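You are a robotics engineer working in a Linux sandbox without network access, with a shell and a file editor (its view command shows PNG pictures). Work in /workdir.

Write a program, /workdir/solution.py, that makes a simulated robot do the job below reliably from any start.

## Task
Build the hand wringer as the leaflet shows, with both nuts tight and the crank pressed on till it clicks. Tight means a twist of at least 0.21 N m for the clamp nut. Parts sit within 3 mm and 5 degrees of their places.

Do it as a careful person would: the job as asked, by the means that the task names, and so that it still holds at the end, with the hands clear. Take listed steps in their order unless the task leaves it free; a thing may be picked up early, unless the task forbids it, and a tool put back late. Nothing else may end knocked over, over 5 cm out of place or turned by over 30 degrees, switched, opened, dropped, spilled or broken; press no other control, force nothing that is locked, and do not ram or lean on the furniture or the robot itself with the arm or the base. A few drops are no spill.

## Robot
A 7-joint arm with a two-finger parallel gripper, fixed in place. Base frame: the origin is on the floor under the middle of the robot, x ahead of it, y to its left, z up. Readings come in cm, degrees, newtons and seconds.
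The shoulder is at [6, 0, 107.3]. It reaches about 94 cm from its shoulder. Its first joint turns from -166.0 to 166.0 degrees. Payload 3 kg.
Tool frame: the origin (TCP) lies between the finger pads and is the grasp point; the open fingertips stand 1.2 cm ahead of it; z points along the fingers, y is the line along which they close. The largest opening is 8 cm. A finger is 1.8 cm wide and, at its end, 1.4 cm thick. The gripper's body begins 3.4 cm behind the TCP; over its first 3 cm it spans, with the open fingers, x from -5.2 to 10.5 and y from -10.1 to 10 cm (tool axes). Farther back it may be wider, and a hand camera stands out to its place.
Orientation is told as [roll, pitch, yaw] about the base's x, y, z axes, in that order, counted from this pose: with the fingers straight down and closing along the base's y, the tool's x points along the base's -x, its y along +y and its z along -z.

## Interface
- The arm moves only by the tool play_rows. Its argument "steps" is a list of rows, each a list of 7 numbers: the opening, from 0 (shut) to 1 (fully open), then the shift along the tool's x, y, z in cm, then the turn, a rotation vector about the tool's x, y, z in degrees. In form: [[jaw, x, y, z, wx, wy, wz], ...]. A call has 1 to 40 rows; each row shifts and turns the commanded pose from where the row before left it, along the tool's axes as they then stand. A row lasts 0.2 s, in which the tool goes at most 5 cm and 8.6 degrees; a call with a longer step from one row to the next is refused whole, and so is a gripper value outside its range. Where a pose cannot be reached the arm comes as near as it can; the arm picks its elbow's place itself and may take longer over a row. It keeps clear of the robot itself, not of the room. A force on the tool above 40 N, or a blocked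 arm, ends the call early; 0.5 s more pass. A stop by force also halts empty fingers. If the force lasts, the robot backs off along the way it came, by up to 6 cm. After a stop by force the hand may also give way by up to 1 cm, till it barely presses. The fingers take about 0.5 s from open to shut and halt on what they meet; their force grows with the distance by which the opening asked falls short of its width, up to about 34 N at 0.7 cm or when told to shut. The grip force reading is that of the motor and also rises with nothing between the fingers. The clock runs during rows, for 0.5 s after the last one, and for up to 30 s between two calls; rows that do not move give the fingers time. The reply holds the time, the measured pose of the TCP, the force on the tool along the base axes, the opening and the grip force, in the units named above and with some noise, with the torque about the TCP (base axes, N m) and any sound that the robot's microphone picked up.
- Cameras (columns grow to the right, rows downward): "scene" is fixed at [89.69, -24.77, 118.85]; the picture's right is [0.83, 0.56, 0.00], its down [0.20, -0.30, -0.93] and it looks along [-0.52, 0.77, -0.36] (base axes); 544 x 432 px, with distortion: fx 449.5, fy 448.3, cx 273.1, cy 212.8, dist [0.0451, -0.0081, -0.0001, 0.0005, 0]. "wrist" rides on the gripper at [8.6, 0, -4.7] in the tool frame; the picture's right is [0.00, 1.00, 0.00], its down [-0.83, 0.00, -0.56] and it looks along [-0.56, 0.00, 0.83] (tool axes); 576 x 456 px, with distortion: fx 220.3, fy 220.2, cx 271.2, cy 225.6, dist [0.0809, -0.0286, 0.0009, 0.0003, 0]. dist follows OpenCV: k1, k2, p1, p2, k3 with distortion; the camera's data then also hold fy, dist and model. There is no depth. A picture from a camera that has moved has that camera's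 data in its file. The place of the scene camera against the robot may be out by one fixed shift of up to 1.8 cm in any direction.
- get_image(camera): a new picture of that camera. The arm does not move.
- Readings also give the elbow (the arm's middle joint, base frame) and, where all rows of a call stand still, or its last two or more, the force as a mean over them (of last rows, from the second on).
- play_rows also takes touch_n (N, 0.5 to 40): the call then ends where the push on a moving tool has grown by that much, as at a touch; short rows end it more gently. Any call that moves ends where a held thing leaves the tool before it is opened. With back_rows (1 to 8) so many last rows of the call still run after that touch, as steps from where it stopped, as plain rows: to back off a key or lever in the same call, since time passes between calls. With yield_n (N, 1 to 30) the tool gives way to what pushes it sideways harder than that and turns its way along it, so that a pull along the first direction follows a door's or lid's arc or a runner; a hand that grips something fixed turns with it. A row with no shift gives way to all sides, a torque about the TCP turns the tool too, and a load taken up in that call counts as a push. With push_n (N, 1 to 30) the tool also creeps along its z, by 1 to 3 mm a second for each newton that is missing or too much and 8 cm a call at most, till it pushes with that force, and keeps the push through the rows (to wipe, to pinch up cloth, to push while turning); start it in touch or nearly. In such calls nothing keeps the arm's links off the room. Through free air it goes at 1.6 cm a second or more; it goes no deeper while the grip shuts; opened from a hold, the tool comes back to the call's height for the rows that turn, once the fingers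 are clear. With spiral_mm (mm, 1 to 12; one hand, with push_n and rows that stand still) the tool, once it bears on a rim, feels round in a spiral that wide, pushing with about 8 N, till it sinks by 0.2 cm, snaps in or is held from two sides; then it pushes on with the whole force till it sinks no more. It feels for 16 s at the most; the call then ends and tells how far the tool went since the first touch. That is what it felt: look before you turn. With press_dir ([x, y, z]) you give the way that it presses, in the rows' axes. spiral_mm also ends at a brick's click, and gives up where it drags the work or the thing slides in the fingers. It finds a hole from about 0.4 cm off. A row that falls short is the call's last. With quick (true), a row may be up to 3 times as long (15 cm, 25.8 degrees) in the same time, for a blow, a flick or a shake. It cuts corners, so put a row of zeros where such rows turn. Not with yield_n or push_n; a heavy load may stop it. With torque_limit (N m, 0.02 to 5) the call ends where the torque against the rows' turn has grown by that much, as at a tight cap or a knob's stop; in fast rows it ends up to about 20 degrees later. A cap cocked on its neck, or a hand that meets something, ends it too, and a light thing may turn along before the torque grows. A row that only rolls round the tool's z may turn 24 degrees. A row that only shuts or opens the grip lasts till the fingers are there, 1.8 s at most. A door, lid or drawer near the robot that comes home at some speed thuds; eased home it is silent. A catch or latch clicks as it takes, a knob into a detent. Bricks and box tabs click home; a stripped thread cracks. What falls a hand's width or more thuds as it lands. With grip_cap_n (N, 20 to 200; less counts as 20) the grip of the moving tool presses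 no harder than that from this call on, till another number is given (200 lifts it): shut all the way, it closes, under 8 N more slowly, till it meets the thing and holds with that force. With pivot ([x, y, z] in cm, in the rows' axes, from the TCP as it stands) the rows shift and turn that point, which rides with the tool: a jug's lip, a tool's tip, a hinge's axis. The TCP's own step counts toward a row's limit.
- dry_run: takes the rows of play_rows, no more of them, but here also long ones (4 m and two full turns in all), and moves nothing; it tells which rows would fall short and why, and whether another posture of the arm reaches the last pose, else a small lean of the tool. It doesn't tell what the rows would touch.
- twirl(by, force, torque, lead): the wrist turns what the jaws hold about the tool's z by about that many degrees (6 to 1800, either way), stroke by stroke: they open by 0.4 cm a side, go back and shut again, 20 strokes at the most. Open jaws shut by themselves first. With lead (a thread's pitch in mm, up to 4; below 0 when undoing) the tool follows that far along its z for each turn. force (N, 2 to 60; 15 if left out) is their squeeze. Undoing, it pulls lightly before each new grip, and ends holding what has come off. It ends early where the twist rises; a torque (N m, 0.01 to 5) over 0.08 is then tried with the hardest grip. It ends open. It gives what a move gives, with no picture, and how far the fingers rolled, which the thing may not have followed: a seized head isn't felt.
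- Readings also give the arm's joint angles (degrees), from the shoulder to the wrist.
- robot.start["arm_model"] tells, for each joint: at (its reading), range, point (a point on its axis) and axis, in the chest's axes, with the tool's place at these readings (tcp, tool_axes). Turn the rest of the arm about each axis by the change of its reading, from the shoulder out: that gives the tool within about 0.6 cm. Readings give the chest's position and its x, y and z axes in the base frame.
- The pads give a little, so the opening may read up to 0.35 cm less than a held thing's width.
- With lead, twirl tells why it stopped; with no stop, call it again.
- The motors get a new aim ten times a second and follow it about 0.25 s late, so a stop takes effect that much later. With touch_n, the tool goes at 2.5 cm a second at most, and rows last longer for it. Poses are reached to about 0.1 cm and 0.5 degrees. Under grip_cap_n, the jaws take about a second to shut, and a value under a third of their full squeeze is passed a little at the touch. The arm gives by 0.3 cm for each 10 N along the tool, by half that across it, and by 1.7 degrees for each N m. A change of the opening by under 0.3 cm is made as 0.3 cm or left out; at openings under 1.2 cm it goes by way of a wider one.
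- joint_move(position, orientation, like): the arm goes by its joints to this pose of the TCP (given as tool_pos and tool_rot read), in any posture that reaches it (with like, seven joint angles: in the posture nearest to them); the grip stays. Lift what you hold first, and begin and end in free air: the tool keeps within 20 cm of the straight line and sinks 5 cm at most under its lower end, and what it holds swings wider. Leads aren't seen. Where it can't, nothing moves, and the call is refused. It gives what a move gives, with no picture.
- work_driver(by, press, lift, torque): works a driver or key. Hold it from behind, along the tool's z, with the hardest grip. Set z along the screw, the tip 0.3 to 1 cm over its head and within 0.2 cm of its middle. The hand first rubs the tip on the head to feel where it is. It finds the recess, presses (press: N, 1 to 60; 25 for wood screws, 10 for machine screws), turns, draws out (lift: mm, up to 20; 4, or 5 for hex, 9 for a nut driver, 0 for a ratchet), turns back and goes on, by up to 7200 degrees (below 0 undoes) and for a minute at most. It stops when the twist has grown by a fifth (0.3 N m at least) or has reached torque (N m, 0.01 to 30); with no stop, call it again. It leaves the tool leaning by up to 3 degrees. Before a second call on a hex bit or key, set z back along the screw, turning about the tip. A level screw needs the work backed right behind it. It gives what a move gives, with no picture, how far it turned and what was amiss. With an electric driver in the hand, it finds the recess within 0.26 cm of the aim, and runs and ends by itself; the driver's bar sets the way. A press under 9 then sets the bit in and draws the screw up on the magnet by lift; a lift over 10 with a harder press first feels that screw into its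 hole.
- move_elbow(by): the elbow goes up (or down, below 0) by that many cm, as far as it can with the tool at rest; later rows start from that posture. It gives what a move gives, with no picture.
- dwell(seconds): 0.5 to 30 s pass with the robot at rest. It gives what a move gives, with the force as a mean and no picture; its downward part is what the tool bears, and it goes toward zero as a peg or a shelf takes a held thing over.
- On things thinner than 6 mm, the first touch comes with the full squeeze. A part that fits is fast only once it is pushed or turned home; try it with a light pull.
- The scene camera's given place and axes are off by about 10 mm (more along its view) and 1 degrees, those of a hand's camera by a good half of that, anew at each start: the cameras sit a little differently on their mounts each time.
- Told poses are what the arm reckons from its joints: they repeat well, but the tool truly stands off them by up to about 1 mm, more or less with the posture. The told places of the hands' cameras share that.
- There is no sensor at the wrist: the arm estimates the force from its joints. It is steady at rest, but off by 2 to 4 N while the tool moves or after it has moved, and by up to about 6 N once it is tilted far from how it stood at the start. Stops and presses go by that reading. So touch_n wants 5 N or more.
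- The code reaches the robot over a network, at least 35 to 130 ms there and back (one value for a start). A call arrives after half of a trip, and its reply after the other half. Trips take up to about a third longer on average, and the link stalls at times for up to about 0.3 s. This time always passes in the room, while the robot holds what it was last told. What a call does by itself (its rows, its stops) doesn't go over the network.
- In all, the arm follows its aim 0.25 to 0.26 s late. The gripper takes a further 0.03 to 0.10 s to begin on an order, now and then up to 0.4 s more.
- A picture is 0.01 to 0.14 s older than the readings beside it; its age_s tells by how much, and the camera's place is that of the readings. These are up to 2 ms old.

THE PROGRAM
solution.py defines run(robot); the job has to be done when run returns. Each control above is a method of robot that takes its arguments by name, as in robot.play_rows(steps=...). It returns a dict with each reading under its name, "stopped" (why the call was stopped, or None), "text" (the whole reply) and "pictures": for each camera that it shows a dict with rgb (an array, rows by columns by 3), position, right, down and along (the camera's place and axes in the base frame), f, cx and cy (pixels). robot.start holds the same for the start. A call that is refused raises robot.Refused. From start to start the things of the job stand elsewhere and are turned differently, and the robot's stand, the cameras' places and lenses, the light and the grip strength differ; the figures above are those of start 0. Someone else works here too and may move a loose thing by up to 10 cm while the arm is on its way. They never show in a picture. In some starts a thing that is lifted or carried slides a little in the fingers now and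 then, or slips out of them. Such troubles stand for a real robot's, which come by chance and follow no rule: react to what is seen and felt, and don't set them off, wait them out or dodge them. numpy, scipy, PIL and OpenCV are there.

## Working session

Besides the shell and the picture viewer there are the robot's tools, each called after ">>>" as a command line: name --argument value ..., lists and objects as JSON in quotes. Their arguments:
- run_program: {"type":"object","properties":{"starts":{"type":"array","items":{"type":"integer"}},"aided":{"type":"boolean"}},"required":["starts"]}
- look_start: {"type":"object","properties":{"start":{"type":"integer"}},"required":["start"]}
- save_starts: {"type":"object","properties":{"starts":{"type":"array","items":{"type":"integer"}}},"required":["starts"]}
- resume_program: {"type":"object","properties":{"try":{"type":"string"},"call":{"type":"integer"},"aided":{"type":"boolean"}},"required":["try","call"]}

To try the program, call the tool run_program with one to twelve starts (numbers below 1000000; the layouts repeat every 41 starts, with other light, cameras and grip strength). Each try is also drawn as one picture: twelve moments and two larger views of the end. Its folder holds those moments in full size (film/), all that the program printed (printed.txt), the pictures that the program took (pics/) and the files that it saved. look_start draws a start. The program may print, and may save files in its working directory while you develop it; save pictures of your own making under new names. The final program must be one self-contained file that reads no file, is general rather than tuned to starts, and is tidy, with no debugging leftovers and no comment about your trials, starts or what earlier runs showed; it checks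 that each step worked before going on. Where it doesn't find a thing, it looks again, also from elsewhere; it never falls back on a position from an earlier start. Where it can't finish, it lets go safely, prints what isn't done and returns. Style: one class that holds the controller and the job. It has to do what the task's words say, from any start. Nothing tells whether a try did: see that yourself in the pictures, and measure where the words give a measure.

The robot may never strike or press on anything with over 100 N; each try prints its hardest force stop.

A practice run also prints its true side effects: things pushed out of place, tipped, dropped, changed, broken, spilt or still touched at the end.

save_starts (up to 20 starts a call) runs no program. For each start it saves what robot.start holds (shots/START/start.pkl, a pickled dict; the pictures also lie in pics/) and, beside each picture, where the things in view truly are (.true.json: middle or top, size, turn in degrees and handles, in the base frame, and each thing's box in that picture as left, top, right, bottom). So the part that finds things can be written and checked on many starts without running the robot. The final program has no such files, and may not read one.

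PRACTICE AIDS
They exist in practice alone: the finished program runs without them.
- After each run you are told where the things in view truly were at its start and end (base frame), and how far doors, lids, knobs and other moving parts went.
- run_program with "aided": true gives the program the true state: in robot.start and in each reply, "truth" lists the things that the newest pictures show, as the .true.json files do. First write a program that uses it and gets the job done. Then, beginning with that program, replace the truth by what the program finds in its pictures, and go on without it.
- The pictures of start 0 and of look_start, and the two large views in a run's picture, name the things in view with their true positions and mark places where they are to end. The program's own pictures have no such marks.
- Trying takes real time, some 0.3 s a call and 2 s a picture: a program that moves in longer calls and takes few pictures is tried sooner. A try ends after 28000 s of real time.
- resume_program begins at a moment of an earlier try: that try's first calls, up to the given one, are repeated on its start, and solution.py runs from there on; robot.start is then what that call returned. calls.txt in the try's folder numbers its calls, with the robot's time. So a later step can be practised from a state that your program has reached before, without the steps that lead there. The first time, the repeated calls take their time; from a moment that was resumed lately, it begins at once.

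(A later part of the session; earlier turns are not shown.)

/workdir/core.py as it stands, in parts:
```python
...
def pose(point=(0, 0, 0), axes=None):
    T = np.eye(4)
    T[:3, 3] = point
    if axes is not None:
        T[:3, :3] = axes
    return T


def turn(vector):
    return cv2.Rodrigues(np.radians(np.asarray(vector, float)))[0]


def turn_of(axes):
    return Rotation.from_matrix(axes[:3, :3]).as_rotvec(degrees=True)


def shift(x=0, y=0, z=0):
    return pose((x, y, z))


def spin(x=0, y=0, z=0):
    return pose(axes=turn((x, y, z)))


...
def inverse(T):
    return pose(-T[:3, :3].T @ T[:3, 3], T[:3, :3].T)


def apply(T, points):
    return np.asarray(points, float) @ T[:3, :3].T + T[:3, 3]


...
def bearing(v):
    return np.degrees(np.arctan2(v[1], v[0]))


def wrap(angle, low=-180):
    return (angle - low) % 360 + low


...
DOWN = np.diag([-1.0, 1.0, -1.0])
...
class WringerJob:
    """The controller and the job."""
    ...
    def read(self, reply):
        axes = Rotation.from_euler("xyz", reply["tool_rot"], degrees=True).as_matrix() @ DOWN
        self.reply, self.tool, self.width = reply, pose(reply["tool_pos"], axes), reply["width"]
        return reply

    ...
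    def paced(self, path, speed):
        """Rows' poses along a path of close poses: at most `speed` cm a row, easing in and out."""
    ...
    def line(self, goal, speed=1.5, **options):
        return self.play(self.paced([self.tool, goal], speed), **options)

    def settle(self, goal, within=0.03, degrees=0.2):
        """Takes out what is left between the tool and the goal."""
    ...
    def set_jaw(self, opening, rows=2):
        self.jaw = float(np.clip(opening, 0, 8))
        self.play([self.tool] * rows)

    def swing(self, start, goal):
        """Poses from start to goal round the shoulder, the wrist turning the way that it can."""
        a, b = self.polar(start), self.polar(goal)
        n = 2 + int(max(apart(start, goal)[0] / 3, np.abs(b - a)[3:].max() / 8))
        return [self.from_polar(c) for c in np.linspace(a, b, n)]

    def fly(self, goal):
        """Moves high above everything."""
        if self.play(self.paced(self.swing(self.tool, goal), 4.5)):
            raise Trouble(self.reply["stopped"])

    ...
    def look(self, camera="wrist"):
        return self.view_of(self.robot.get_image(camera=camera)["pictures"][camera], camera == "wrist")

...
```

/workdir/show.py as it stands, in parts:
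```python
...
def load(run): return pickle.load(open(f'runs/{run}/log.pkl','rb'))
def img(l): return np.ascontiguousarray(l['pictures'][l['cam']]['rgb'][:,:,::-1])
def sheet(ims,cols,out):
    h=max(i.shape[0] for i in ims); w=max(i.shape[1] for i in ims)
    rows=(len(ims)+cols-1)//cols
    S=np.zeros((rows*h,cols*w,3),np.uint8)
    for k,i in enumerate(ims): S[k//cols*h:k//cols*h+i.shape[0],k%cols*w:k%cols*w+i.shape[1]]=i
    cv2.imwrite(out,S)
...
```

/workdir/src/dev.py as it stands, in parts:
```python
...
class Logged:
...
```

```bash
cd /workdir && cat src/p2_pictures.py src/p3_control.py
```

```text
# ---------------------------------------------------------------- pictures

def through_lens(view, xy):
    k1, k2, p1, p2, k3 = view.dist
    x, y = xy[..., 0], xy[..., 1]
    r = x * x + y * y
    gain = 1 + r * (k1 + r * (k2 + r * k3))
    return np.stack([x * gain + 2 * p1 * x * y + p2 * (r + 2 * x * x),
                     y * gain + p1 * (r + 2 * y * y) + 2 * p2 * x * y], -1)


def project(view, points, camera=None):
    camera = view.pose if camera is None else camera
    q = (np.asarray(points, float) - camera[:3, 3]) @ camera[:3, :3]
    xy = q[..., :2] / np.maximum(q[..., 2:], 1e-3)
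    outside = (xy ** 2).sum(-1, keepdims=True) > 2.6
    return np.where(outside, 9 * unit(xy), through_lens(view, xy)) * view.focal + view.centre


def rays_at(view, pixels):
    seen = (np.asarray(pixels, float) - view.centre) / view.focal
    xy = seen.copy()
    for _ in range(7):
        xy = np.clip(xy + seen - through_lens(view, xy), -1.4, 1.4)
    return unit(np.concatenate([xy, np.ones_like(xy[..., :1])], -1) @ view.pose[:3, :3].T)


def on_level(view, pixels, height):
    """Where the pixels' rays meet the level plane at that height."""
    rays, eye = rays_at(view, pixels), view.pose[:3, 3]
    return eye + rays * (height - eye[2]) / np.minimum(rays[..., 2:], -1e-3)


def in_picture(view, pixels, margin=5):
    size = np.array(view.rgb.shape[1::-1])
    return ((pixels > margin) & (pixels < size - 1 - margin)).all(-1)


def sample(image, pixels):
    """The image's values at fractional pixels; 0 outside it."""
    flat = np.clip(pixels.reshape(-1, 2), -9, 9999).astype(np.float32)
    grid = np.vstack([flat, np.zeros((-len(flat) % 512 or 512, 2), np.float32)]).reshape(-1, 512, 2)
    values = cv2.remap(image, grid, None, cv2.INTER_LINEAR)
    return values.reshape(-1, *image.shape[2:])[:len(flat)].reshape(pixels.shape[:-1] + image.shape[2:])


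def ramp(x, zero, one):
    return np.clip((x - zero) / (one - zero), 0, 1)


def tones(rgb):
    """Logarithms of red over green, of green over blue and of the brightness."""
    r, g, b = np.moveaxis(cv2.GaussianBlur(rgb, (0, 0), 0.7) + 6, -1, 0)
    return np.dstack([np.log(r / g), np.log(g / b), np.log((r + g + b) / 3)])


def likeness(view, paint):
    """How much each pixel looks like the paint, from 0 to 1; tones count from the table's."""
    if paint not in view.masks:
        rg, gb, light = np.moveaxis(tones(view.rgb) - view.table, -1, 0)
        if paint == "green":
            mask = ramp(rg, -0.14, -0.32) * ramp(gb, -0.3, -0.18)
        elif paint == "red":
            mask = ramp(rg - 0.5 * gb, 0.3, 0.6)
        elif paint == "blue":
            mask = ramp(gb, -0.22, -0.4) * ramp(rg, -0.12, -0.25)
        elif paint == "bronze":
            mask = ramp(gb + 0.5 * rg + 0.12 * np.minimum(light, 0), 0.12, 0.36) * ramp(rg - gb, 0.3, 0.1)
        elif paint in ("black", "pad"):
            mask = ramp(light, -0.5, -0.85) * ramp(np.abs(rg + 0.05), 0.25, 0.15) * ramp(np.abs(gb + 0.12), 0.32, 0.2)
        view.masks[paint] = mask.astype(np.float32)
    return view.masks[paint]


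def visible_outline(view, solids, others, paints):
    """Outline points of the solids that nothing hides, their pixels, normals and paints."""
    eye = view.pose[:3, 3]
    points, tangents, owners = [], [], []
    for i, s in enumerate(solids):
        if s.paint in paints:
            p, t = outline(s, eye, 3 * np.linalg.norm(s.pose[:3, 3] - eye) / view.focal[0])
            shown = in_picture(view, project(view, p), 7)
            points.append(p[shown]), tangents.append(t[shown]), owners.append(np.full(shown.sum(), i))
    points, tangents, owners = np.vstack(points), np.vstack(tangents), np.concatenate(owners)
    pixels = project(view, points)
    normals = unit(project(view, points + 0.01 * tangents) - pixels)[:, ::-1] * (1, -1)
    middles = np.array([s.pose[:3, 3] for s in solids])[owners]
    outward = pixels - project(view, points + 0.02 * (middles - points))
    normals *= np.sign((outward * normals).sum(1))[:, None]
    everything = list(solids) + list(others)
    names = np.array([s.paint for s in everything] + [""])
    probes = np.vstack([pixels + step * normals for step in (-1.5, 1.0, 2.5)])
    first, reach = (a.reshape(3, -1) for a in cast(everything, eye, rays_at(view, probes)))
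    behind = reach[1:] > np.linalg.norm(points - eye, axis=1) - 0.3
    free = (first[0] == owners) & (behind & (names[first[1:]] != names[owners])).all(0)
    return points[free], pixels[free], normals[free], names[owners[free]]


def find_edges(view, paint, pixels, normals, reach):
    """Where the paint ends along each normal, to a fraction of a pixel, and whether it does."""
    steps = np.arange(-reach - 3, reach + 3.01, 0.5)
    line = pixels[:, None] + steps[None, :, None] * normals[:, None]
    band = np.stack([line + k * (normals[:, ::-1] * (1, -1))[:, None] for k in (-1, 0, 1)])
    alike, colours = sample(likeness(view, paint), band).mean(0), sample(view.rgb, band).mean(0)
    k, rows = np.arange(6, len(steps) - 6), np.arange(len(pixels))
    drop = sum(alike[:, k - d] - alike[:, k + d] for d in (2, 3, 4)) / 3
    best = (drop * (1 - 0.3 * (steps[k] / reach) ** 2)).argmax(1)
    found, at = drop[rows, best] > 0.45, k[best]
    for _ in range(2):
        window = colours[rows[:, None], at[:, None] + np.arange(-4, 5)]
        change = window[:, 0] - window[:, -1]
        contrast = (change ** 2).sum(1) + 1e-6
        share = np.clip(((window - window[:, -1:]) * change[:, None]).sum(2) / contrast[:, None], 0, 1)
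        offset = steps[at] - 2.25 + share.sum(1) / 2
        at = np.clip(np.rint((offset - steps[0]) * 2).astype(int), 4, len(steps) - 5)
    edges = pixels + offset[:, None] * normals
    return edges, found & (contrast > 15 ** 2) & in_picture(view, edges, 3)


def match_outline(view, solids, others, paints, reach):
    """Model points, their edges in the picture with normals, and how many were looked for."""
    points, pixels, normals, names = visible_outline(view, solids, others, paints)
    found = np.zeros(len(points), bool)
    for paint in set(names):
        m = names == paint
        pixels[m], found[m] = find_edges(view, paint, pixels[m], normals[m], reach)
    return points[found], pixels[found], normals[found], len(points)


def solve(misfit, start, sigma, scale):
    """Robust least squares on pixel errors, with parameters that lie about `sigma` from zero."""
    x, sigma = np.array(start, float), np.asarray(sigma, float)
    for _ in range(2):
        error = misfit(x)
        slopes = np.stack([(misfit(x + 1e-3 * e) - error) / 1e-3 for e in np.eye(len(x))], 1)
        change = np.zeros(len(x))
        for width in scale * np.array([3, 2, 1.3, 1, 1]):
            weights = 1 / (1 + ((error + slopes @ change) / width) ** 2) / (2 * scale) ** 2
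            normal = slopes.T @ (slopes * weights[:, None]) + np.diag(sigma ** -2)
            change = -np.linalg.solve(normal, slopes.T @ (error * weights) + x / sigma ** 2)
        x += change
    return x


class Trouble(Exception):
    """A step did not work out."""


class WringerJob:
    """The controller and the job."""

    def __init__(self, robot):
        self.robot = robot
        self.arm = robot.start["arm_model"]
        self.chest = np.array(robot.start["chest position"], float)
        self.shoulder = self.chest + self.arm["point"][0]
        self.jaw = 8.0
        self.mount = np.eye(4)
        self.table_tone = None
        self.frame = None
        self.table = TABLE
        self.leaflet = None
        self.parts = []
        self.held = None
        self.read(robot.start)

    # ------------------------------------------------------------ the arm

    def read(self, reply):
        axes = Rotation.from_euler("xyz", reply["tool_rot"], degrees=True).as_matrix() @ DOWN
        self.reply, self.tool, self.width = reply, pose(reply["tool_pos"], axes), reply["width"]
        return reply

    def forward(self, joints):
        """The tool's pose, and a point and the axis of each joint, at these joint angles."""
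        T, points, axes = pose(self.chest), [], []
        for q, at, point, axis in zip(joints, self.arm["at"], self.arm["point"], self.arm["axis"]):
            axis = unit(np.array(axis))
            points.append(apply(T, point)), axes.append(T[:3, :3] @ axis)
            R = turn(axis * (q - at))
            T = T @ pose(point - R @ point, R)
        return T @ pose(self.arm["tcp"], np.array(self.arm["tool_axes"]).T), np.array(points), np.array(axes)

    def polar(self, T):
        """A pose as bearing from the shoulder, radius, height, lean (two angles) and twist."""
        way = T[:3, 3] - self.shoulder
        R = turn((0, 0, -bearing(way))) @ T[:3, :3] @ DOWN
        lean = unit(np.cross((0, 0, 1), R[:, 2])) * np.degrees(np.arccos(np.clip(R[2, 2], -1, 1)))
        twist = wrap(turn_of(turn(-lean) @ R)[2], -135)
        return np.array([bearing(way), np.hypot(way[0], way[1]), T[2, 3], lean[0], lean[1], twist])

    def from_polar(self, c):
        local = pose((c[1], 0, c[2]), turn((c[3], c[4], 0)) @ turn((0, 0, c[5])) @ DOWN)
        return shift(*self.shoulder[:2]) @ spin(z=c[0]) @ local

    def posture(self, T):
        """Joint angles with the elbow on top that reach the pose well within the limits, or None."""
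        c = self.polar(T)
        q = np.array([c[0], c[1] - 35, 0, 170 - 1.1 * c[1], 0, 60, -c[5]])
        for _ in range(25):
            tool, points, axes = self.forward(q)
            error = np.r_[T[:3, 3] - tool[:3, 3], 0.4 * turn_of(T @ inverse(tool))]
            if np.linalg.norm(error) < 0.05:
                low, high = np.array(self.arm["range"]).T
                return q if (q > low + 9).all() and (q < high - 9).all() and q[3] > 42 else None
            slopes = np.vstack([np.radians(np.cross(axes, tool[:3, 3] - points)).T, 0.4 * axes.T])
            slopes[:, 2] = 0
            change = np.linalg.solve(slopes.T @ slopes + 1e-4 * np.eye(7), slopes.T @ error)
            q += change * min(1, 25 / np.abs(change).max())
        return None

    def play(self, poses, **options):
        """Runs one row per pose; tells why the arm stopped early, or None."""
        rows, before = [], self.tool
        for T in poses:
            step = inverse(before) @ T
            rows.append([float(v) for v in (self.jaw / 8, *step[:3, 3], *turn_of(step))])
            before = T
        for i in range(0, len(rows), 40):
            if self.read(self.robot.play_rows(steps=rows[i:i + 40], **options))["stopped"]:
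                return self.reply["stopped"]
        return None

    def paced(self, path, speed):
        """Rows' poses along a path of close poses: at most `speed` cm a row, easing in and out."""
        steps = [apart(a, b) for a, b in zip(path, path[1:])]
        marks = np.r_[0, np.cumsum([max(d / speed, a / min(8, 3 * speed), 1e-6) for d, a in steps])]
        n = int(np.ceil(marks[-1])) + (2 if marks[-1] > 1.5 else 0)
        weights = np.minimum(1, np.minimum(np.arange(n) + 0.5, n - 0.5 - np.arange(n)) / 2)
        at = np.interp(np.cumsum(weights) / weights.sum() * marks[-1], marks, np.arange(len(path)))
        index = np.minimum(at.astype(int), len(path) - 2)
        return [blend(path[i], path[i + 1], a - i) for i, a in zip(index, at)]

    def line(self, goal, speed=1.5, **options):
        return self.play(self.paced([self.tool, goal], speed), **options)

    def settle(self, goal, within=0.03, degrees=0.2):
        """Takes out what is left between the tool and the goal."""
        for _ in range(4):
            distance, angle = apart(self.tool, goal)
            if distance < within and angle < degrees:
                break
            if self.line(goal, 1.0):
                raise Trouble(self.reply["stopped"])

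    def set_jaw(self, opening, rows=2):
        self.jaw = float(np.clip(opening, 0, 8))
        self.play([self.tool] * rows)

    def swing(self, start, goal):
        """Poses from start to goal round the shoulder, the wrist turning the way that it can."""
        a, b = self.polar(start), self.polar(goal)
        n = 2 + int(max(apart(start, goal)[0] / 3, np.abs(b - a)[3:].max() / 8))
        return [self.from_polar(c) for c in np.linspace(a, b, n)]

    def fly(self, goal):
        """Moves high above everything."""
        if self.play(self.paced(self.swing(self.tool, goal), 4.5)):
            raise Trouble(self.reply["stopped"])

    # ------------------------------------------------------------ seeing

    def view_of(self, picture, wrist):
        axes = Rotation.from_matrix(np.c_[picture["right"], picture["down"], picture["along"]])
        told = pose(picture["position"], axes.as_matrix())
        view = SimpleNamespace(
            rgb=picture["rgb"].astype(np.float32), told=told, pose=told, masks={}, hand=[], wrist=wrist,
            focal=np.array([picture["f"], picture.get("fy", picture["f"])]),
            centre=np.array([picture["cx"], picture["cy"]]),
            dist=np.array(picture.get("dist", np.zeros(5)), float), table=self.table_tone)
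        if wrist:
            view.tool, view.width, view.pose = told @ inverse(CAMERA), self.width, told @ self.mount
            view.hand = placed(view.tool, fingers(self.width) + PALM[:1])
        if not wrist or view.table is None:
            view.table = np.float32([0.06, 0.15, np.percentile(tones(view.rgb)[..., 2], 60)])
        return view

    def look(self, camera="wrist"):
        return self.view_of(self.robot.get_image(camera=camera)["pictures"][camera], camera == "wrist")

    def sight(self, target, heading, dip, distance):
        """The tool's pose from which the hand camera looks at the target."""
        camera = spin(z=heading) @ spin(y=dip) @ pose((-distance, 0, 0), [[0, 0, 1], [1, 0, 0], [0, 1, 0]])
        return pose(target) @ camera @ inverse(CAMERA)

    def look_from_above(self, target, heading, dip, distance):
        """A picture from high up, as nearly from there as the arm reaches."""
        out = bearing(target - self.shoulder)
        for share in np.linspace(0, 1, 8):
            way = heading + share * wrap(out - heading)
            T = self.sight(target, way, dip - 30 * share, distance + 16 * share)
            T[2, 3] = max(T[2, 3], self.table + 30)
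            if self.posture(T) is not None:
                self.fly(T)
                return self.look()
        return None

    def fit(self, solids, T, views, sigma, reaches, others=(), paints=None):
        """Moves the model's pose T till its outline lies on the pictures' edges.

        Gives the pose and the share of the visible outline that then fits."""
        paints = paints or {s.paint for s in solids} - {"steel"}
        x = np.zeros(6)
        for reach in reaches:
            now, seen = T @ nudge(x), []
            for view in views:
                points, *rest = match_outline(view, placed(now, solids), [*others, *view.hand], paints, reach)
                seen.append((view, apply(inverse(now), points), *rest))

            def misfit(six):
                moved = T @ nudge(six)
                return np.concatenate([((project(view, apply(moved, points)) - edges) * normals).sum(1)
                                       for view, points, edges, normals, _ in seen])

            x = solve(misfit, x, sigma, max(0.35, reach / 6))
        return T @ nudge(x), (np.abs(misfit(x)) < 1).sum() / (sum(s[-1] for s in seen) + 5)

    def spot_frame(self, view):
        """The frame's rough pose from the green in one picture, and how well that fits."""
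        green = likeness(view, "green")
        marks = [(k * CHEEK, y, z) for k in SIDES for y in (-2.1, 2.1) for z in np.arange(3, 17, 1.5)]
        marks += [(x, y, 1) for x in np.arange(-12, 13, 2.0) for y in (-4.8, 4.8)]
        marks = np.array(marks)
        count, labels, stats, _ = cv2.connectedComponentsWithStats((green > 0.5).astype(np.uint8))
        best, best_score = None, 0
        for label in 1 + np.argsort(-stats[1:, cv2.CC_STAT_AREA])[:4]:
            if stats[label, cv2.CC_STAT_AREA] < 150:
                break
            pixels = np.argwhere(labels == label)[::5, ::-1]
            guess = np.r_[np.median(on_level(view, pixels, self.table + 4), 0)[:2], 0]
            if not 20 < np.linalg.norm(guess[:2] - self.shoulder[:2]) < 110:
                continue
            for blur, span, gap, fan, angle in ((4, 16, 2, 90, 10), (2, 3, 0.75, 10, 2.5)):
                soft = cv2.GaussianBlur(green, (0, 0), blur)
                ticks = np.arange(-span, span + 0.1, gap)
                spots = np.array([(guess[0] + x, guess[1] + y, self.table) for x in ticks for y in ticks])
                yaws = guess[2] + np.arange(-fan, fan, angle)
                scores = np.array([np.sqrt(sample(soft, project(view, spots[:, None] + apply(spin(z=yaw), marks))))
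                                   .mean(1) for yaw in yaws])
                i, j = np.unravel_index(scores.argmax(), scores.shape)
                guess = np.r_[spots[j, :2], yaws[i]]
            if scores.max() > best_score:
                away = bearing(guess[:2] - self.shoulder[:2])
                yaw = away + wrap(2 * (guess[2] + 90 - away)) / 2 - 90
                best, best_score = shift(guess[0], guess[1], self.table) @ spin(z=yaw), scores.max()
        return best, best_score

    def find_frame(self):
        """Finds the frame with the hand camera; the scene camera tells where to look first."""
        self.fly(shift(z=max(0, self.table + 36 - self.tool[2, 3])) @ self.tool)
        guess, score = self.spot_frame(self.view_of(self.robot.start["pictures"]["scene"], False))
        targets = [guess[:3, 3]] if score > 0.6 else []
        targets += [apply(shift(*self.shoulder[:2], self.table) @ spin(z=a), (60, 0, 0))
                    for a in (0, 40, 80, 120, -40, -80, -120)]
        for target in targets:
            for _ in range(2):
                view = self.look_from_above(target, bearing(target - self.shoulder), 68, 44)
                guess, score = self.spot_frame(view) if view else (None, 0)
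                if score < 0.5:
                    break
                guess, quality = self.fit(FRAME, guess, [view], (3, 3, 1, 1, 1, 8), (10, 6, 4, 2))
                if quality > 0.5:
                    self.frame = guess
                    ring = [(x, y, 0) for x in np.arange(-30, 31, 1.5) for y in np.arange(-18, 16, 1.5)]
                    pixels = project(view, apply(guess, ring))
                    seen = sample(tones(view.rgb), pixels[in_picture(view, pixels)])
                    self.table_tone = view.table = np.median(seen[seen[:, 2] > np.median(seen[:, 2]) - 0.15], 0)
                    view.masks.clear()
                    return view
                target = guess[:3, 3]
        raise Trouble("the frame was not found")

    def calibrate(self, views):
        """Finds the frame's pose and how the hand camera really sits, from views all round."""
        start, x = self.frame, np.zeros(12)
        start = shift(*start[:2, 3], self.table) @ spin(z=bearing(start[:3, 0]))
        for reach in (12, 8, 5, 3, 2, 2):
            seen = []
            for view in views:
                view.pose = view.told @ nudge(x[6:])
                now = start @ nudge(x[:6])
                points, *rest = match_outline(view, placed(now, FRAME), view.hand, {"green"}, reach)
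                seen.append((view, apply(inverse(now), points), *rest))

            def misfit(z):
                frame, mount = start @ nudge(z[:6]), nudge(z[6:])
                return np.concatenate([
                    ((project(view, apply(frame, points), view.told @ mount) - edges) * normals).sum(1)
                    for view, points, edges, normals, _ in seen])

            x = solve(misfit, x, (3, 3, 0.3, 0.01, 0.01, 5, 0.6, 0.6, 0.6, 1, 1, 1), max(0.35, reach / 6))
        self.frame, self.mount = start @ nudge(x[:6]), nudge(x[6:])
        self.table = self.frame[2, 3]
        for view in views:
            view.pose = view.told @ self.mount
        return (np.abs(misfit(x)) < 1).sum() / sum(s[-1] for s in seen)

    def survey_views(self):
        rear = bearing(self.frame[:3, 1])
        plan = (((-3, 0, 6), -65, 62, 32), ((-32, -2, 0), -15, 75, 40), ((0, 6, 4), 0, 85, 33),
                ((22, -4, 0), 10, 75, 38), ((3, 0, 6), 75, 62, 32))
        views = [self.look_from_above(apply(self.frame, spot), rear + heading, dip, distance)
                 for spot, heading, dip, distance in plan]
        return [view for view in views if view]
```

```bash
cd /workdir && cat src/dev.py src/e_survey.py mk.sh show.py
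```

```text
import pickle, time
class Logged:
    def __init__(s, robot):
        s._r=robot; s.start=robot.start; s.Refused=robot.Refused; s.pics=[]; s.n=0; s.last=robot.start; s.verbose=False; s.tag=''
    def __getattr__(s,name):
        f=getattr(s._r,name)
        def call(**kw):
            r=f(**kw); s.n+=1
            if name=='get_image':
                s.pics.append(dict(n=s.n,cam=kw['camera'],pictures=r['pictures'],width=s.last['width'],truth=r.get('truth'),name=s.tag))
            elif 'tool_pos' in r:
                s.last=r
                extra=[l for l in r['text'].split('\n') if l.split(':')[0] not in ('clock','tool_pos','tool_rot','ft_force','wrist_torque','width','grip_force','joint angles','elbow','mean force','chest position','chest axes',"joints allow a turn about the tool's z of")]
                if s.verbose or extra:
                    print('  #%d %s'%(s.n,name),{k:(len(v) if k=='steps' else v) for k,v in kw.items()},'t',r['clock'],'p',r['tool_pos'],r['tool_rot'],'F',r['ft_force'],'M',r['wrist_torque'],'w',r['width'],r['grip_force'],'q',[round(q) for q in r['joint angles']],*extra)
            return r
        return call
def six(T): return np.r_[T[:3,3],turn_of(T)].round(3)
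np.set_printoptions(suppress=True,linewidth=160)
def run(robot):
    r=Logged(robot); j=WringerJob(r); t=time.time()
    try:
        v=j.find_frame()
        views=[v]+j.survey_views()
        q=j.calibrate(views); print('frame',six(j.frame),'mount',six(j.mount),'q %.2f'%q,len(views))
    finally:
        pickle.dump(dict(pics=r.pics,start={k:v for k,v in robot.start.items()},frame=j.frame,mount=j.mount,tone=j.table_tone),open('log.pkl','wb'))
#!/bin/bash
cd /workdir/src; cat p*.py dev.py "$@" > ../solution.py; cat p*.py > ../core.py; python3 -m py_compile ../solution.py
import pickle,cv2,numpy as np,sys
def load(run): return pickle.load(open(f'runs/{run}/log.pkl','rb'))
def img(l): return np.ascontiguousarray(l['pictures'][l['cam']]['rgb'][:,:,::-1])
def sheet(ims,cols,out):
    h=max(i.shape[0] for i in ims); w=max(i.shape[1] for i in ims)
    rows=(len(ims)+cols-1)//cols
    S=np.zeros((rows*h,cols*w,3),np.uint8)
    for k,i in enumerate(ims): S[k//cols*h:k//cols*h+i.shape[0],k%cols*w:k%cols*w+i.shape[1]]=i
    cv2.imwrite(out,S)
def crop(im,x0,y0,x1,y1,z): return cv2.resize(im[y0:y1,x0:x1],None,fx=z,fy=z,interpolation=cv2.INTER_CUBIC)
```

View /workdir/start0/pics/000_scene.png

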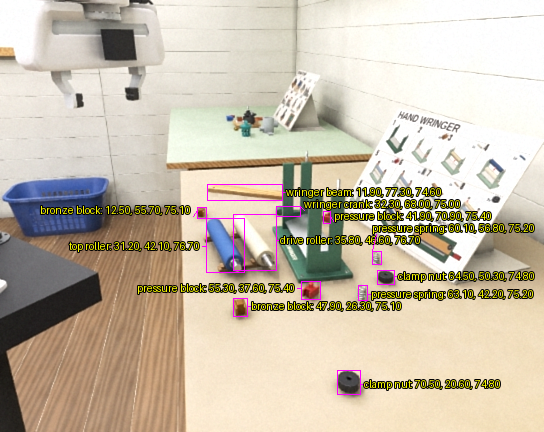

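```bash
cd /workdir && python3 -c "
from show import *
L=load('009_start3')
sheet([img(l) for l in L['pics']],3,'pics/a.png')
import json
for t in L['start']['truth']: print(t)
print(L['start'].keys())
print(L['frame'])
"; ls runs/009_start3 runs/009_start3/*; cat runs/009_start3/calls.txt | head -30
```

```text
{'name': 'drive roller', 'centre': [49.3, 7.0, 76.7], 'size': [3.8, 3.8, 26.2], 'yaw': 175.0, 'tilt': 90, 'foot_top_z': [74.6, 78.8]}
{'name': 'top roller', 'centre': [43.0, 8.5, 76.7], 'size': [3.8, 3.8, 24.4], 'yaw': 175.0, 'tilt': 90, 'foot_top_z': [74.6, 78.8]}
{'name': 'bronze block', 'centre': [36.4, 30.3, 75.1], 'size': [1.9, 3.0, 2.2], 'yaw': -159.0, 'tilt': 0, 'foot_top_z': [74.0, 76.2]}
{'name': 'pressure block', 'centre': [50.3, 26.0, 75.4], 'size': [1.9, 3.0, 2.8], 'yaw': 16.0, 'tilt': 0, 'foot_top_z': [74.0, 76.8]}
{'name': 'pressure spring', 'centre': [72.7, 17.7, 75.2], 'size': [1.5, 1.5, 2.4], 'yaw': -72.0, 'tilt': 0, 'foot_top_z': [74.0, 76.4]}
{'name': 'bronze block', 'centre': [41.0, -8.3, 75.1], 'size': [1.9, 3.0, 2.2], 'yaw': -14.0, 'tilt': 0, 'foot_top_z': [74.0, 76.2]}
{'name': 'pressure block', 'centre': [58.6, -12.8, 75.4], 'size': [1.9, 3.0, 2.8], 'yaw': 154.0, 'tilt': 0, 'foot_top_z': [74.0, 76.8]}
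{'name': 'pressure spring', 'centre': [57.9, -7.4, 75.2], 'size': [1.5, 1.5, 2.4], 'yaw': 55.0, 'tilt': 0, 'foot_top_z': [74.0, 76.4]}
{'name': 'wringer beam', 'centre': [45.8, 43.9, 74.6], 'size': [25.0, 4.6, 1.2], 'yaw': 80.0, 'tilt': 0, 'foot_top_z': [74.0, 75.2]}
{'name': 'clamp nut', 'centre': [72.0, 6.7, 74.8], 'size': [3.0, 3.0, 1.6], 'yaw': 95.0, 'tilt': 0, 'foot_top_z': [74.0, 75.6]}
{'name': 'clamp nut', 'centre': [70.3, 1.0, 74.8], 'size': [3.0, 3.0, 1.6], 'yaw': 142.0, 'tilt': 0, 'foot_top_z': [74.0, 75.6]}
{'name': 'wringer crank', 'centre': [67.5, 32.5, 75.0], 'size': [7.7, 2.1, 6.6], 'yaw': -32.0, 'tilt': 90, 'foot_top_z': [74.0, 76.1]}
{'name': 'roller rest', 'centre': [46.0, 8.2, 74.7], 'size': [16.6, 11.6, 1.4], 'yaw': -95.0, 'tilt': 0, 'foot_top_z': [74.0, 75.4]}
{'name': 'wringer leaflet', 'centre': [87.3, 8.8, 87.3], 'size': [42.0, 19.3, 26.5], 'yaw': -84.0, 'tilt': 0, 'foot_top_z': [74.0, 100.5]}
dict_keys(['stopped', 'text', 'clock', 'tool_pos', 'tool_rot', 'ft_force', 'wrist_torque', 'width', 'grip_force', 'joint angles', 'elbow', 'chest position', 'chest axes', 'truth', 'pictures', 'arm_model'])
[[-8.46016650e-05  9.99999996e-01  4.07934454e-05  6.00598454e+01]
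 [-9.99999996e-01 -8.46010283e-05 -1.56092766e-05  9.97816236e+00]
 [-1.56058253e-05 -4.07947658e-05  9.99999999e-01  7.42115237e+01]
 [ 0.00000000e+00  0.00000000e+00  0.00000000e+00  1.00000000e+00]]
runs/009_start3/calls.txt
runs/009_start3/film.png
runs/009_start3/log.pkl
runs/009_start3/printed.txt
runs/009_start3/solution.py

runs/009_start3:
calls.txt
film
film.png
log.pkl
pics
printed.txt
solution.py

runs/009_start3/film:
00_0s.png
01_0s.png
02_6s.png
03_6s.png
04_6s.png
05_12s.png
06_12s.png
07_17s.png
08_17s.png
09_17s.png
10_17s.png
11_17s.png

runs/009_start3/pics:
000_scene.json
000_scene.png
000_wrist.json
000_wrist.png
003_wrist.json
003_wrist.png
006_wrist.json
006_wrist.png
008_wrist.json
008_wrist.png
011_wrist.json
011_wrist.png
013_wrist.json
013_wrist.png
016_wrist.json
016_wrist.png
1 0.8 s play_rows
2 2.7 s play_rows
3 2.8 s get_image
4 6.0 s play_rows
5 6.2 s get_image
6 8.6 s play_rows
7 8.7 s get_image
8 11.6 s play_rows
9 11.7 s get_image
10 14.2 s play_rows
11 14.3 s get_image
12 17.1 s play_rows
13 17.2 s get_image
```

View /workdir/pics/a.png

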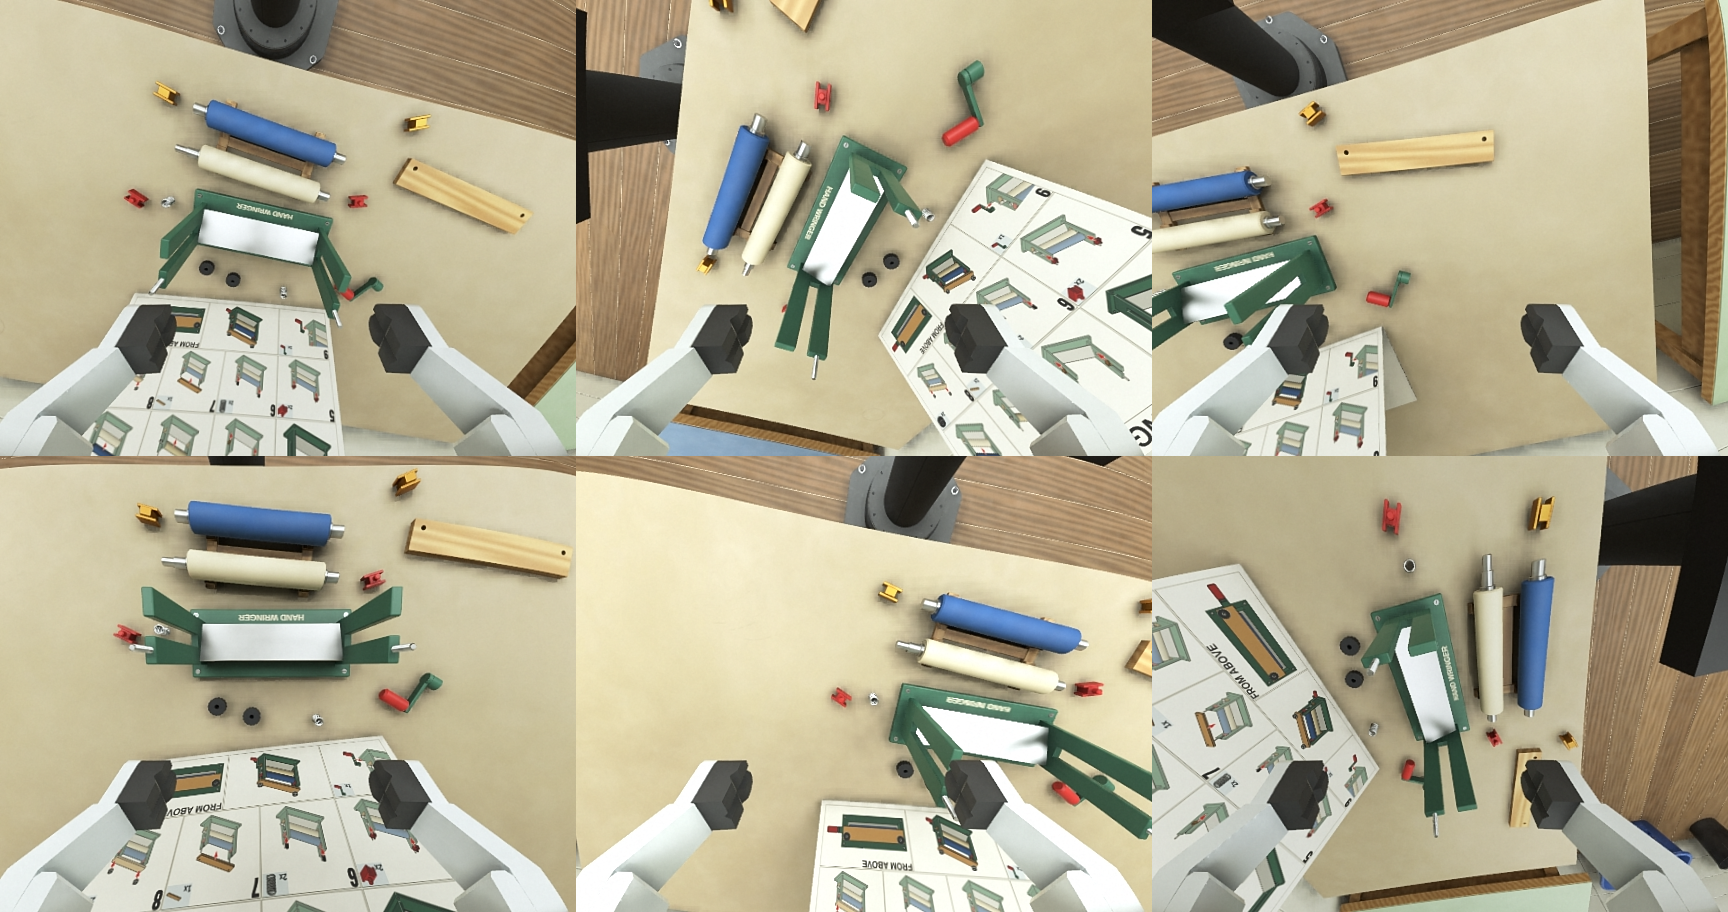

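```bash
cd /workdir && cat > src/x_lib.py <<'EOF'

def truth_pose(t):
    c=np.array(t['centre'],float)
    return c,t['yaw']
def vert(p,yaw):
    return pose(p,turn((0,0,yaw))@DOWN)
def hop(j,goal,h=74+30,speed=1.5,**o):
    up=j.tool.copy(); up[2,3]=max(h,up[2,3])
    j.line(up,3)
    g=goal.copy(); g[2,3]=max(h,g[2,3])
    j.fly(g)
    return j.line(goal,speed,**o)
def best_yaw(j,p,yaw,period=180):
    az=bearing(np.array(p)-j.shoulder)
    return az+wrap((yaw-az-20)*360/period)*period/360+20
def save(r,j,robot,**k):
    pickle.dump(dict(pics=r.pics,start={k:v for k,v in robot.start.items()},frame=j.frame,mount=j.mount,tone=j.table_tone,**k),open('log.pkl','wb'))
EOF
cat > src/e_1.py <<'EOF'
def run(robot):
    r=Logged(robot); j=WringerJob(r); r.verbose=True
    F=shift(60.05,9.98,74)@spin(z=-90); j.frame=F
    try:
        for (p,yaw),side in ((((36.4,30.3),-159),-1),(((41.0,-8.3),-14),1)):
            y=best_yaw(j,(*p,74),yaw+90)
            j.jaw=4
            hop(j,vert((*p,74+8),y),speed=2.5); j.look()
            j.settle(vert((*p,74+8),y))
            j.line(vert((*p,74+2.0),y),1.0)
            j.settle(vert((*p,74+2.0),y))
            j.set_jaw(0,3); j.look()
            g=lambda z: vert(apply(F,(side*11,0,z)),0)
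            hop(j,g(23)); j.settle(g(23)); j.look()
            j.line(g(20),1.0); j.settle(g(20)); j.look()
            print(j.line(g(16.8),0.4,touch_n=6))
            j.look()
            j.set_jaw(3,3); j.look()
            j.line(g(26),2); j.look()
    finally:
        save(r,j,robot)
EOF
./mk.sh x_lib.py e_1.py
```

```text
(no output)
```

>>> run_program --starts '[3]' --aided true

```text
start 3: the program ran to its end; ended at 84 s after 70 calls; force stops 0; side effects: none; picture: runs/010_start3/film.png
truly, at the start (base frame, cm): drive roller middle [49.3, 7.0, 76.7], turned 175.0 degrees; top roller middle [43.0, 8.5, 76.7], turned 175.0 degrees; bronze block middle [36.4, 30.3, 75.1], turned -159.0 degrees; pressure block middle [50.3, 26.0, 75.4], turned 16.0 degrees; pressure spring middle [72.7, 17.7, 75.2], turned -72.0 degrees; bronze block middle [41.0, -8.3, 75.1], turned -14.0 degrees; pressure block middle [58.6, -12.8, 75.4], turned 154.0 degrees; pressure spring middle [57.9, -7.4, 75.2], turned 55.0 degrees; wringer beam middle [45.8, 43.9, 74.6], turned 80.0 degrees; clamp nut middle [72.0, 6.7, 74.8], turned 95.0 degrees; clamp nut middle [70.3, 1.0, 74.8], turned 142.0 degrees; wringer crank middle [67.5, 32.5, 75.0], turned -32.0 degrees; roller rest middle [46.0, 8.2, 74.7], turned -95.0 degrees; wringer leaflet middle [87.3, 8.8, 87.3], turned -84.0 degrees
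truly, at the end (base frame, cm): drive roller middle [49.3, 7.0, 76.7], turned 175.0 degrees; top roller middle [43.0, 8.5, 76.7], turned 175.0 degrees; bronze block middle [60.0, 21.0, 80.5], turned 90.0 degrees; pressure block middle [50.3, 26.0, 75.4], turned 16.0 degrees; pressure spring middle [72.7, 17.7, 75.2], turned -72.0 degrees; bronze block middle [60.0, -1.0, 80.5], turned -90.0 degrees; pressure block middle [58.6, -12.8, 75.4], turned 154.0 degrees; pressure spring middle [57.9, -7.4, 75.2], turned 55.0 degrees; wringer beam middle [45.8, 43.9, 74.6], turned 80.0 degrees; clamp nut middle [72.0, 6.7, 74.8], turned 95.0 degrees; clamp nut middle [70.3, 1.0, 74.8], turned 142.0 degrees; wringer crank middle [67.5, 32.5, 75.0], turned -32.0 degrees; roller rest middle [46.0, 8.2, 74.7], turned -95.0 degrees; wringer leaflet middle [87.3, 8.8, 87.3], turned -84.0 degrees
0.18] w 1.82 41.3 q [-4, 18, -4, 159, 22, 3, -106]
  #51 play_rows {'steps': 12} t 63.2 p [40.96, -8.32, 103.96] [0.2, 0.1, 76.4] F [-1.7, -2.3, -1.5] M [0.45, -0.15, 0.02] w 1.82 40.8 q [5, -33, -18, 154, -11, 58, -80]
  #52 play_rows {'steps': 12} t 66.3 p [60.08, -1.1, 104.05] [0.1, 0.1, 0.3] F [0.3, 0.0, 0.0] M [0.12, -0.05, -0.1] w 1.82 41.2 q [4, 1, -6, 122, 0, 57, -2]
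  #53 play_rows {'steps': 7} t 68.3 p [60.13, -1.08, 96.97] [0.1, 0.1, -0.2] F [-1.4, -0.8, -1.9] M [0.26, -0.09, -0.19] w 1.82 41.3 q [4, 6, -5, 127, 1, 47, -2]
  #54 play_rows {'steps': 1} t 69.1 p [60.05, -0.94, 97.01] [0.0, -0.4, -0.2] F [-0.9, -0.5, -3.5] M [0.13, -0.18, -0.15] w 1.82 41.2 q [4, 6, -5, 127, 1, 46, -1]
  #55 play_rows {'steps': 1} t 70.0 p [60.05, -1.06, 97.01] [0.1, 0.1, -0.2] F [-1.6, 0.2, -2.4] M [0.05, -0.2, -0.05] w 1.82 41.2 q [4, 6, -5, 127, 1, 47, -2]
  #56 play_rows {'steps': 1} t 70.8 p [60.05, -1.05, 96.99] [0.1, 0.1, 0.3] F [-1.4, 0.7, -1.0] M [0.07, -0.26, 0.01] w 1.82 41.3 q [4, 6, -5, 127, 1, 47, -2]
  #57 play_rows {'steps': 1} t 71.6 p [60.07, -0.95, 96.97] [0.1, 0.1, -0.2] F [-1.8, 1.1, -0.9] M [0.15, -0.19, -0.1] w 1.82 41.7 q [4, 6, -5, 127, 1, 47, -1]
  #59 play_rows {'steps': 5} t 73.4 p [60.05, -1.12, 94.0] [-0.2, -0.2, 0.1] F [-1.9, -0.9, -1.6] M [0.12, -0.1, -0.1] w 1.82 40.9 q [4, 9, -5, 128, 1, 43, -2]
  #60 play_rows {'steps': 1} t 74.2 p [59.99, -0.95, 94.01] [-0.2, 0.3, 0.1] F [-2.0, -1.0, -2.9] M [0.08, -0.09, -0.1] w 1.82 41.3 q [4, 9, -5, 128, 1, 43, -2]
  #61 play_rows {'steps': 1} t 75.0 p [60.05, -1.08, 94.08] [0.2, -0.3, 0.1] F [-0.6, -2.2, -2.1] M [0.25, -0.07, -0.2] w 1.82 40.8 q [4, 9, -5, 128, 2, 43, -2]
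  #62 play_rows {'steps': 1} t 75.9 p [60.07, -0.96, 93.9] [0.0, 0.1, -0.4] F [-1.8, -0.5, -1.7] M [0.28, -0.22, -0.05] w 1.82 41.2 q [4, 9, -5, 128, 1, 43, -1]
  #63 play_rows {'steps': 1} t 76.7 p [60.04, -1.07, 94.02] [0.0, 0.1, 0.1] F [-1.3, 0.1, -1.7] M [0.22, -0.05, -0.11] w 1.82 41.0 q [4, 9, -5, 128, 1, 43, -2]
  #65 play_rows {'steps': 11, 'touch_n': 6} t 79.7 p [60.06, -0.98, 90.75] [0.0, 0.1, 0.1] F [-1.7, -0.9, -1.9] M [0.14, -0.18, -0.06] w 1.82 41.0 q [4, 13, -5, 129, 2, 39, -2]
None
  #67 play_rows {'steps': 3} t 81.2 p [60.06, -0.98, 90.76] [0.0, 0.1, 0.1] F [-1.7, -0.8, -1.2] M [0.15, -0.19, -0.06] w 3.02 0.1 q [4, 13, -5, 129, 2, 39, -2] heard: thud
  #69 play_rows {'steps': 7} t 83.4 p [59.98, -0.98, 100.07] [0.0, 0.0, 0.1] F [-0.4, -0.4, -1.6] M [0.34, 0.04, -0.11] w 3.02 0.2 q [4, 3, -5, 125, 0, 51, -1]
```

```bash
cd /workdir && cat > src/e_2.py <<'EOF'
def run(robot):
    r=Logged(robot); j=WringerJob(r)
    cmd=[j.tool.copy()]
    def go(poses,tag,**o):
        rows=[];b=cmd[0]
        for T in poses:
            s=inverse(b)@T; rows.append([1.0,*map(float,s[:3,3]),*map(float,turn_of(s))]); b=T
        j.read(r.play_rows(steps=rows,**o)); cmd[0]=b
        print(tag,(j.tool[:3,3]-b[:3,3]).round(3),turn_of(j.tool@inverse(b)).round(2),j.reply['ft_force'])
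    G=vert((55,-20,100),0)
    go(j.paced(j.swing(j.tool,G),4),'fly')
    for i in range(3): go([cmd[0]],'zero')
    for i in range(2): go([cmd[0]]*4,'zero4')
    for i in range(5): go([shift(y=0.01)@cmd[0]],'y.01')
    for i in range(5): go([shift(y=0.05)@cmd[0]],'y.05')
    for i in range(5): go([shift(x=0.05)@cmd[0]],'x.05')
    for i in range(4): go([shift(y=0.2)@cmd[0]],'y.2')
    for i in range(4): go([shift(y=0.2)@cmd[0]]*4,'y.2+3')
    for i in range(5): go([shift(z=-0.2*k)@cmd[0] for k in range(1,6)],'z-1')
    for i in range(4): go([shift(z=-0.2*k)@cmd[0] for k in range(1,6)],'z-1 touch',touch_n=6)
    for i in range(4): go([cmd[0]@spin(z=0.1)],'rz.1')
    for i in range(3):
        G=vert((50+5*i,-20+15*i,105),20*i)
        go(j.paced(j.swing(cmd[0],G),4),'fly'); go([cmd[0]]*2,'zero')
EOF
./mk.sh x_lib.py e_2.py
```

```text
(no output)
```

>>> run_program --starts '[3]' --aided true

```text
start 3: the program ran to its end; ended at 56 s after 48 calls; force stops 0; side effects: none; picture: runs/011_start3/film.png
truly, at the start (base frame, cm): drive roller middle [49.3, 7.0, 76.7], turned 175.0 degrees; top roller middle [43.0, 8.5, 76.7], turned 175.0 degrees; bronze block middle [36.4, 30.3, 75.1], turned -159.0 degrees; pressure block middle [50.3, 26.0, 75.4], turned 16.0 degrees; pressure spring middle [72.7, 17.7, 75.2], turned -72.0 degrees; bronze block middle [41.0, -8.3, 75.1], turned -14.0 degrees; pressure block middle [58.6, -12.8, 75.4], turned 154.0 degrees; pressure spring middle [57.9, -7.4, 75.2], turned 55.0 degrees; wringer beam middle [45.8, 43.9, 74.6], turned 80.0 degrees; clamp nut middle [72.0, 6.7, 74.8], turned 95.0 degrees; clamp nut middle [70.3, 1.0, 74.8], turned 142.0 degrees; wringer crank middle [67.5, 32.5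, 75.0], turned -32.0 degrees; roller rest middle [46.0, 8.2, 74.7], turned -95.0 degrees; wringer leaflet middle [87.3, 8.8, 87.3], turned -84.0 degrees
truly, at the end (base frame, cm): drive roller middle [49.3, 7.0, 76.7], turned 175.0 degrees; top roller middle [43.0, 8.5, 76.7], turned 175.0 degrees; bronze block middle [36.4, 30.3, 75.1], turned -159.0 degrees; pressure block middle [50.3, 26.0, 75.4], turned 16.0 degrees; pressure spring middle [72.7, 17.7, 75.2], turned -72.0 degrees; bronze block middle [41.0, -8.3, 75.1], turned -14.0 degrees; pressure block middle [58.6, -12.8, 75.4], turned 154.0 degrees; pressure spring middle [57.9, -7.4, 75.2], turned 55.0 degrees; wringer beam middle [45.8, 43.9, 74.6], turned 80.0 degrees; clamp nut middle [72.0, 6.7, 74.8], turned 95.0 degrees; clamp nut middle [70.3, 1.0, 74.8], turned 142.0 degrees; wringer crank middle [67.5, 32.5, 75.0], turned -32.0 degrees; roller rest middle [46.0, 8.2, 74.7], turned -95.0 degrees; wringer leaflet middle [87.3, 8.8, 87.3], turned -84.0 degrees
01 -0.01  0.01] [0. 0. 0.] [-0.9, -1.1, -0.9]
zero4 [-0.01  0.    0.02] [0. 0. 0.] [-0.8, -1.1, -0.9]
zero4 [-0.01 -0.01  0.01] [0. 0. 0.] [-1.0, -1.1, -0.9]
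y.01 [-0.01 -0.01  0.02] [0. 0. 0.] [-0.9, -1.1, -0.9]
y.01 [-0.01 -0.02  0.01] [0. 0. 0.] [-0.9, -1.1, -1.0]
y.01 [-0.01 -0.04  0.02] [0. 0. 0.] [-0.9, -1.1, -0.9]
y.01 [-0.01 -0.04  0.01] [0. 0. 0.] [-0.9, -1.1, -0.9]
y.01 [ 0.02  0.01 -0.01] [0. 0. 0.] [-1.1, -0.6, -0.9]
y.05 [0.01 0.04 0.  ] [0. 0. 0.] [-0.9, -0.4, -0.2]
y.05 [ 0.01 -0.01  0.01] [0. 0. 0.] [-1.0, -0.4, -0.2]
y.05 [0.05 0.05 0.02] [0. 0. 0.] [-1.1, -1.0, -0.2]
y.05 [ 0.04 -0.01  0.02] [0. 0. 0.] [-1.2, -1.0, -0.2]
y.05 [ 0.05  0.04 -0.01] [0. 0. 0.] [-1.1, -0.1, -1.2]
x.05 [-0.    0.04  0.  ] [0. 0. 0.] [-1.2, -0.1, -1.2]
x.05 [0.06 0.01 0.01] [0. 0. 0.] [-0.9, -1.0, -1.2]
x.05 [0.02 0.01 0.03] [0. 0. 0.] [-0.8, -1.1, -1.3]
x.05 [ 0.06  0.04 -0.01] [0. 0. 0.] [-1.2, -1.2, -1.2]
x.05 [0.02 0.04 0.  ] [0. 0. 0.] [-1.0, -1.2, -1.3]
y.2 [0.03 0.05 0.  ] [0. 0. 0.] [-0.7, -1.5, -1.7]
y.2 [0.06 0.02 0.02] [0. 0. 0.] [-1.2, -0.8, -2.0]
y.2 [-0.03  0.05  0.04] [-0.  -0.1  0. ] [-1.4, -0.5, -0.5]
y.2 [-0.02 -0.03  0.01] [0. 0. 0.] [-0.9, -1.0, -0.5]
y.2+3 [ 0.02 -0.02  0.01] [0. 0. 0.] [-1.4, 0.3, -1.9]
y.2+3 [ 0.05 -0.03  0.02] [0. 0. 0.] [-0.5, -0.4, -0.5]
y.2+3 [0.   0.02 0.  ] [0. 0. 0.] [-0.9, -2.0, 0.3]
y.2+3 [0.04 0.02 0.02] [0. 0. 0.] [-1.6, -2.4, -1.0]
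z-1 [ 0.04  0.01 -0.05] [0. 0. 0.] [-1.2, -0.6, 0.3]
z-1 [ 0.06 -0.01 -0.06] [0. 0. 0.] [-1.2, -0.8, -0.5]
z-1 [-0.02  0.01  0.  ] [0. 0. 0.] [-1.2, -1.3, -0.7]
z-1 [ 0.01  0.02 -0.02] [0. 0. 0.] [-0.5, -1.0, -0.2]
z-1 [-0.01  0.02 -0.03] [0. 0. 0.] [-0.2, 0.3, -0.5]
z-1 touch [ 0.    0.03 -0.07] [0. 0. 0.] [-1.7, 0.0, 1.1]
z-1 touch [ 0.02  0.02 -0.02] [0. 0. 0.] [-1.5, -1.8, -1.2]
z-1 touch [0.05 0.01 0.  ] [0. 0. 0.] [-1.1, -1.8, 0.1]
z-1 touch [-0.02  0.04 -0.02] [0. 0. 0.] [-2.6, 0.1, -1.5]
rz.1 [ 0.02  0.03 -0.01] [0.  0.  0.1] [-2.2, 0.5, -0.8]
rz.1 [ 0.02  0.04 -0.01] [0.  0.  0.2] [-2.2, 0.6, -0.8]
rz.1 [ 0.02  0.03 -0.01] [0.  0.  0.3] [-2.2, 0.6, -0.8]
rz.1 [ 0.02  0.04 -0.01] [ 0.   0.  -0.1] [-2.6, 0.3, 0.1]
fly [-0.09  0.    0.01] [0.  0.1 0. ] [-0.2, -0.2, -0.8]
zero [-0.06  0.   -0.01] [0.  0.1 0. ] [-0.1, -0.2, -0.6]
fly [-0.02  0.04 -0.02] [-0.1   0.28 -0.2 ] [-1.7, -1.0, -0.9]
zero [-0.02  0.02 -0.01] [ 0.03  0.22 -0.3 ] [-1.6, -0.9, -0.9]
fly [-0.04  0.03  0.  ] [-0.21  0.09 -0.2 ] [-1.5, -1.0, -1.0]
zero [-0.04  0.05 -0.01] [-0.14  0.01 -0.2 ] [-1.4, -0.9, -1.1]
```

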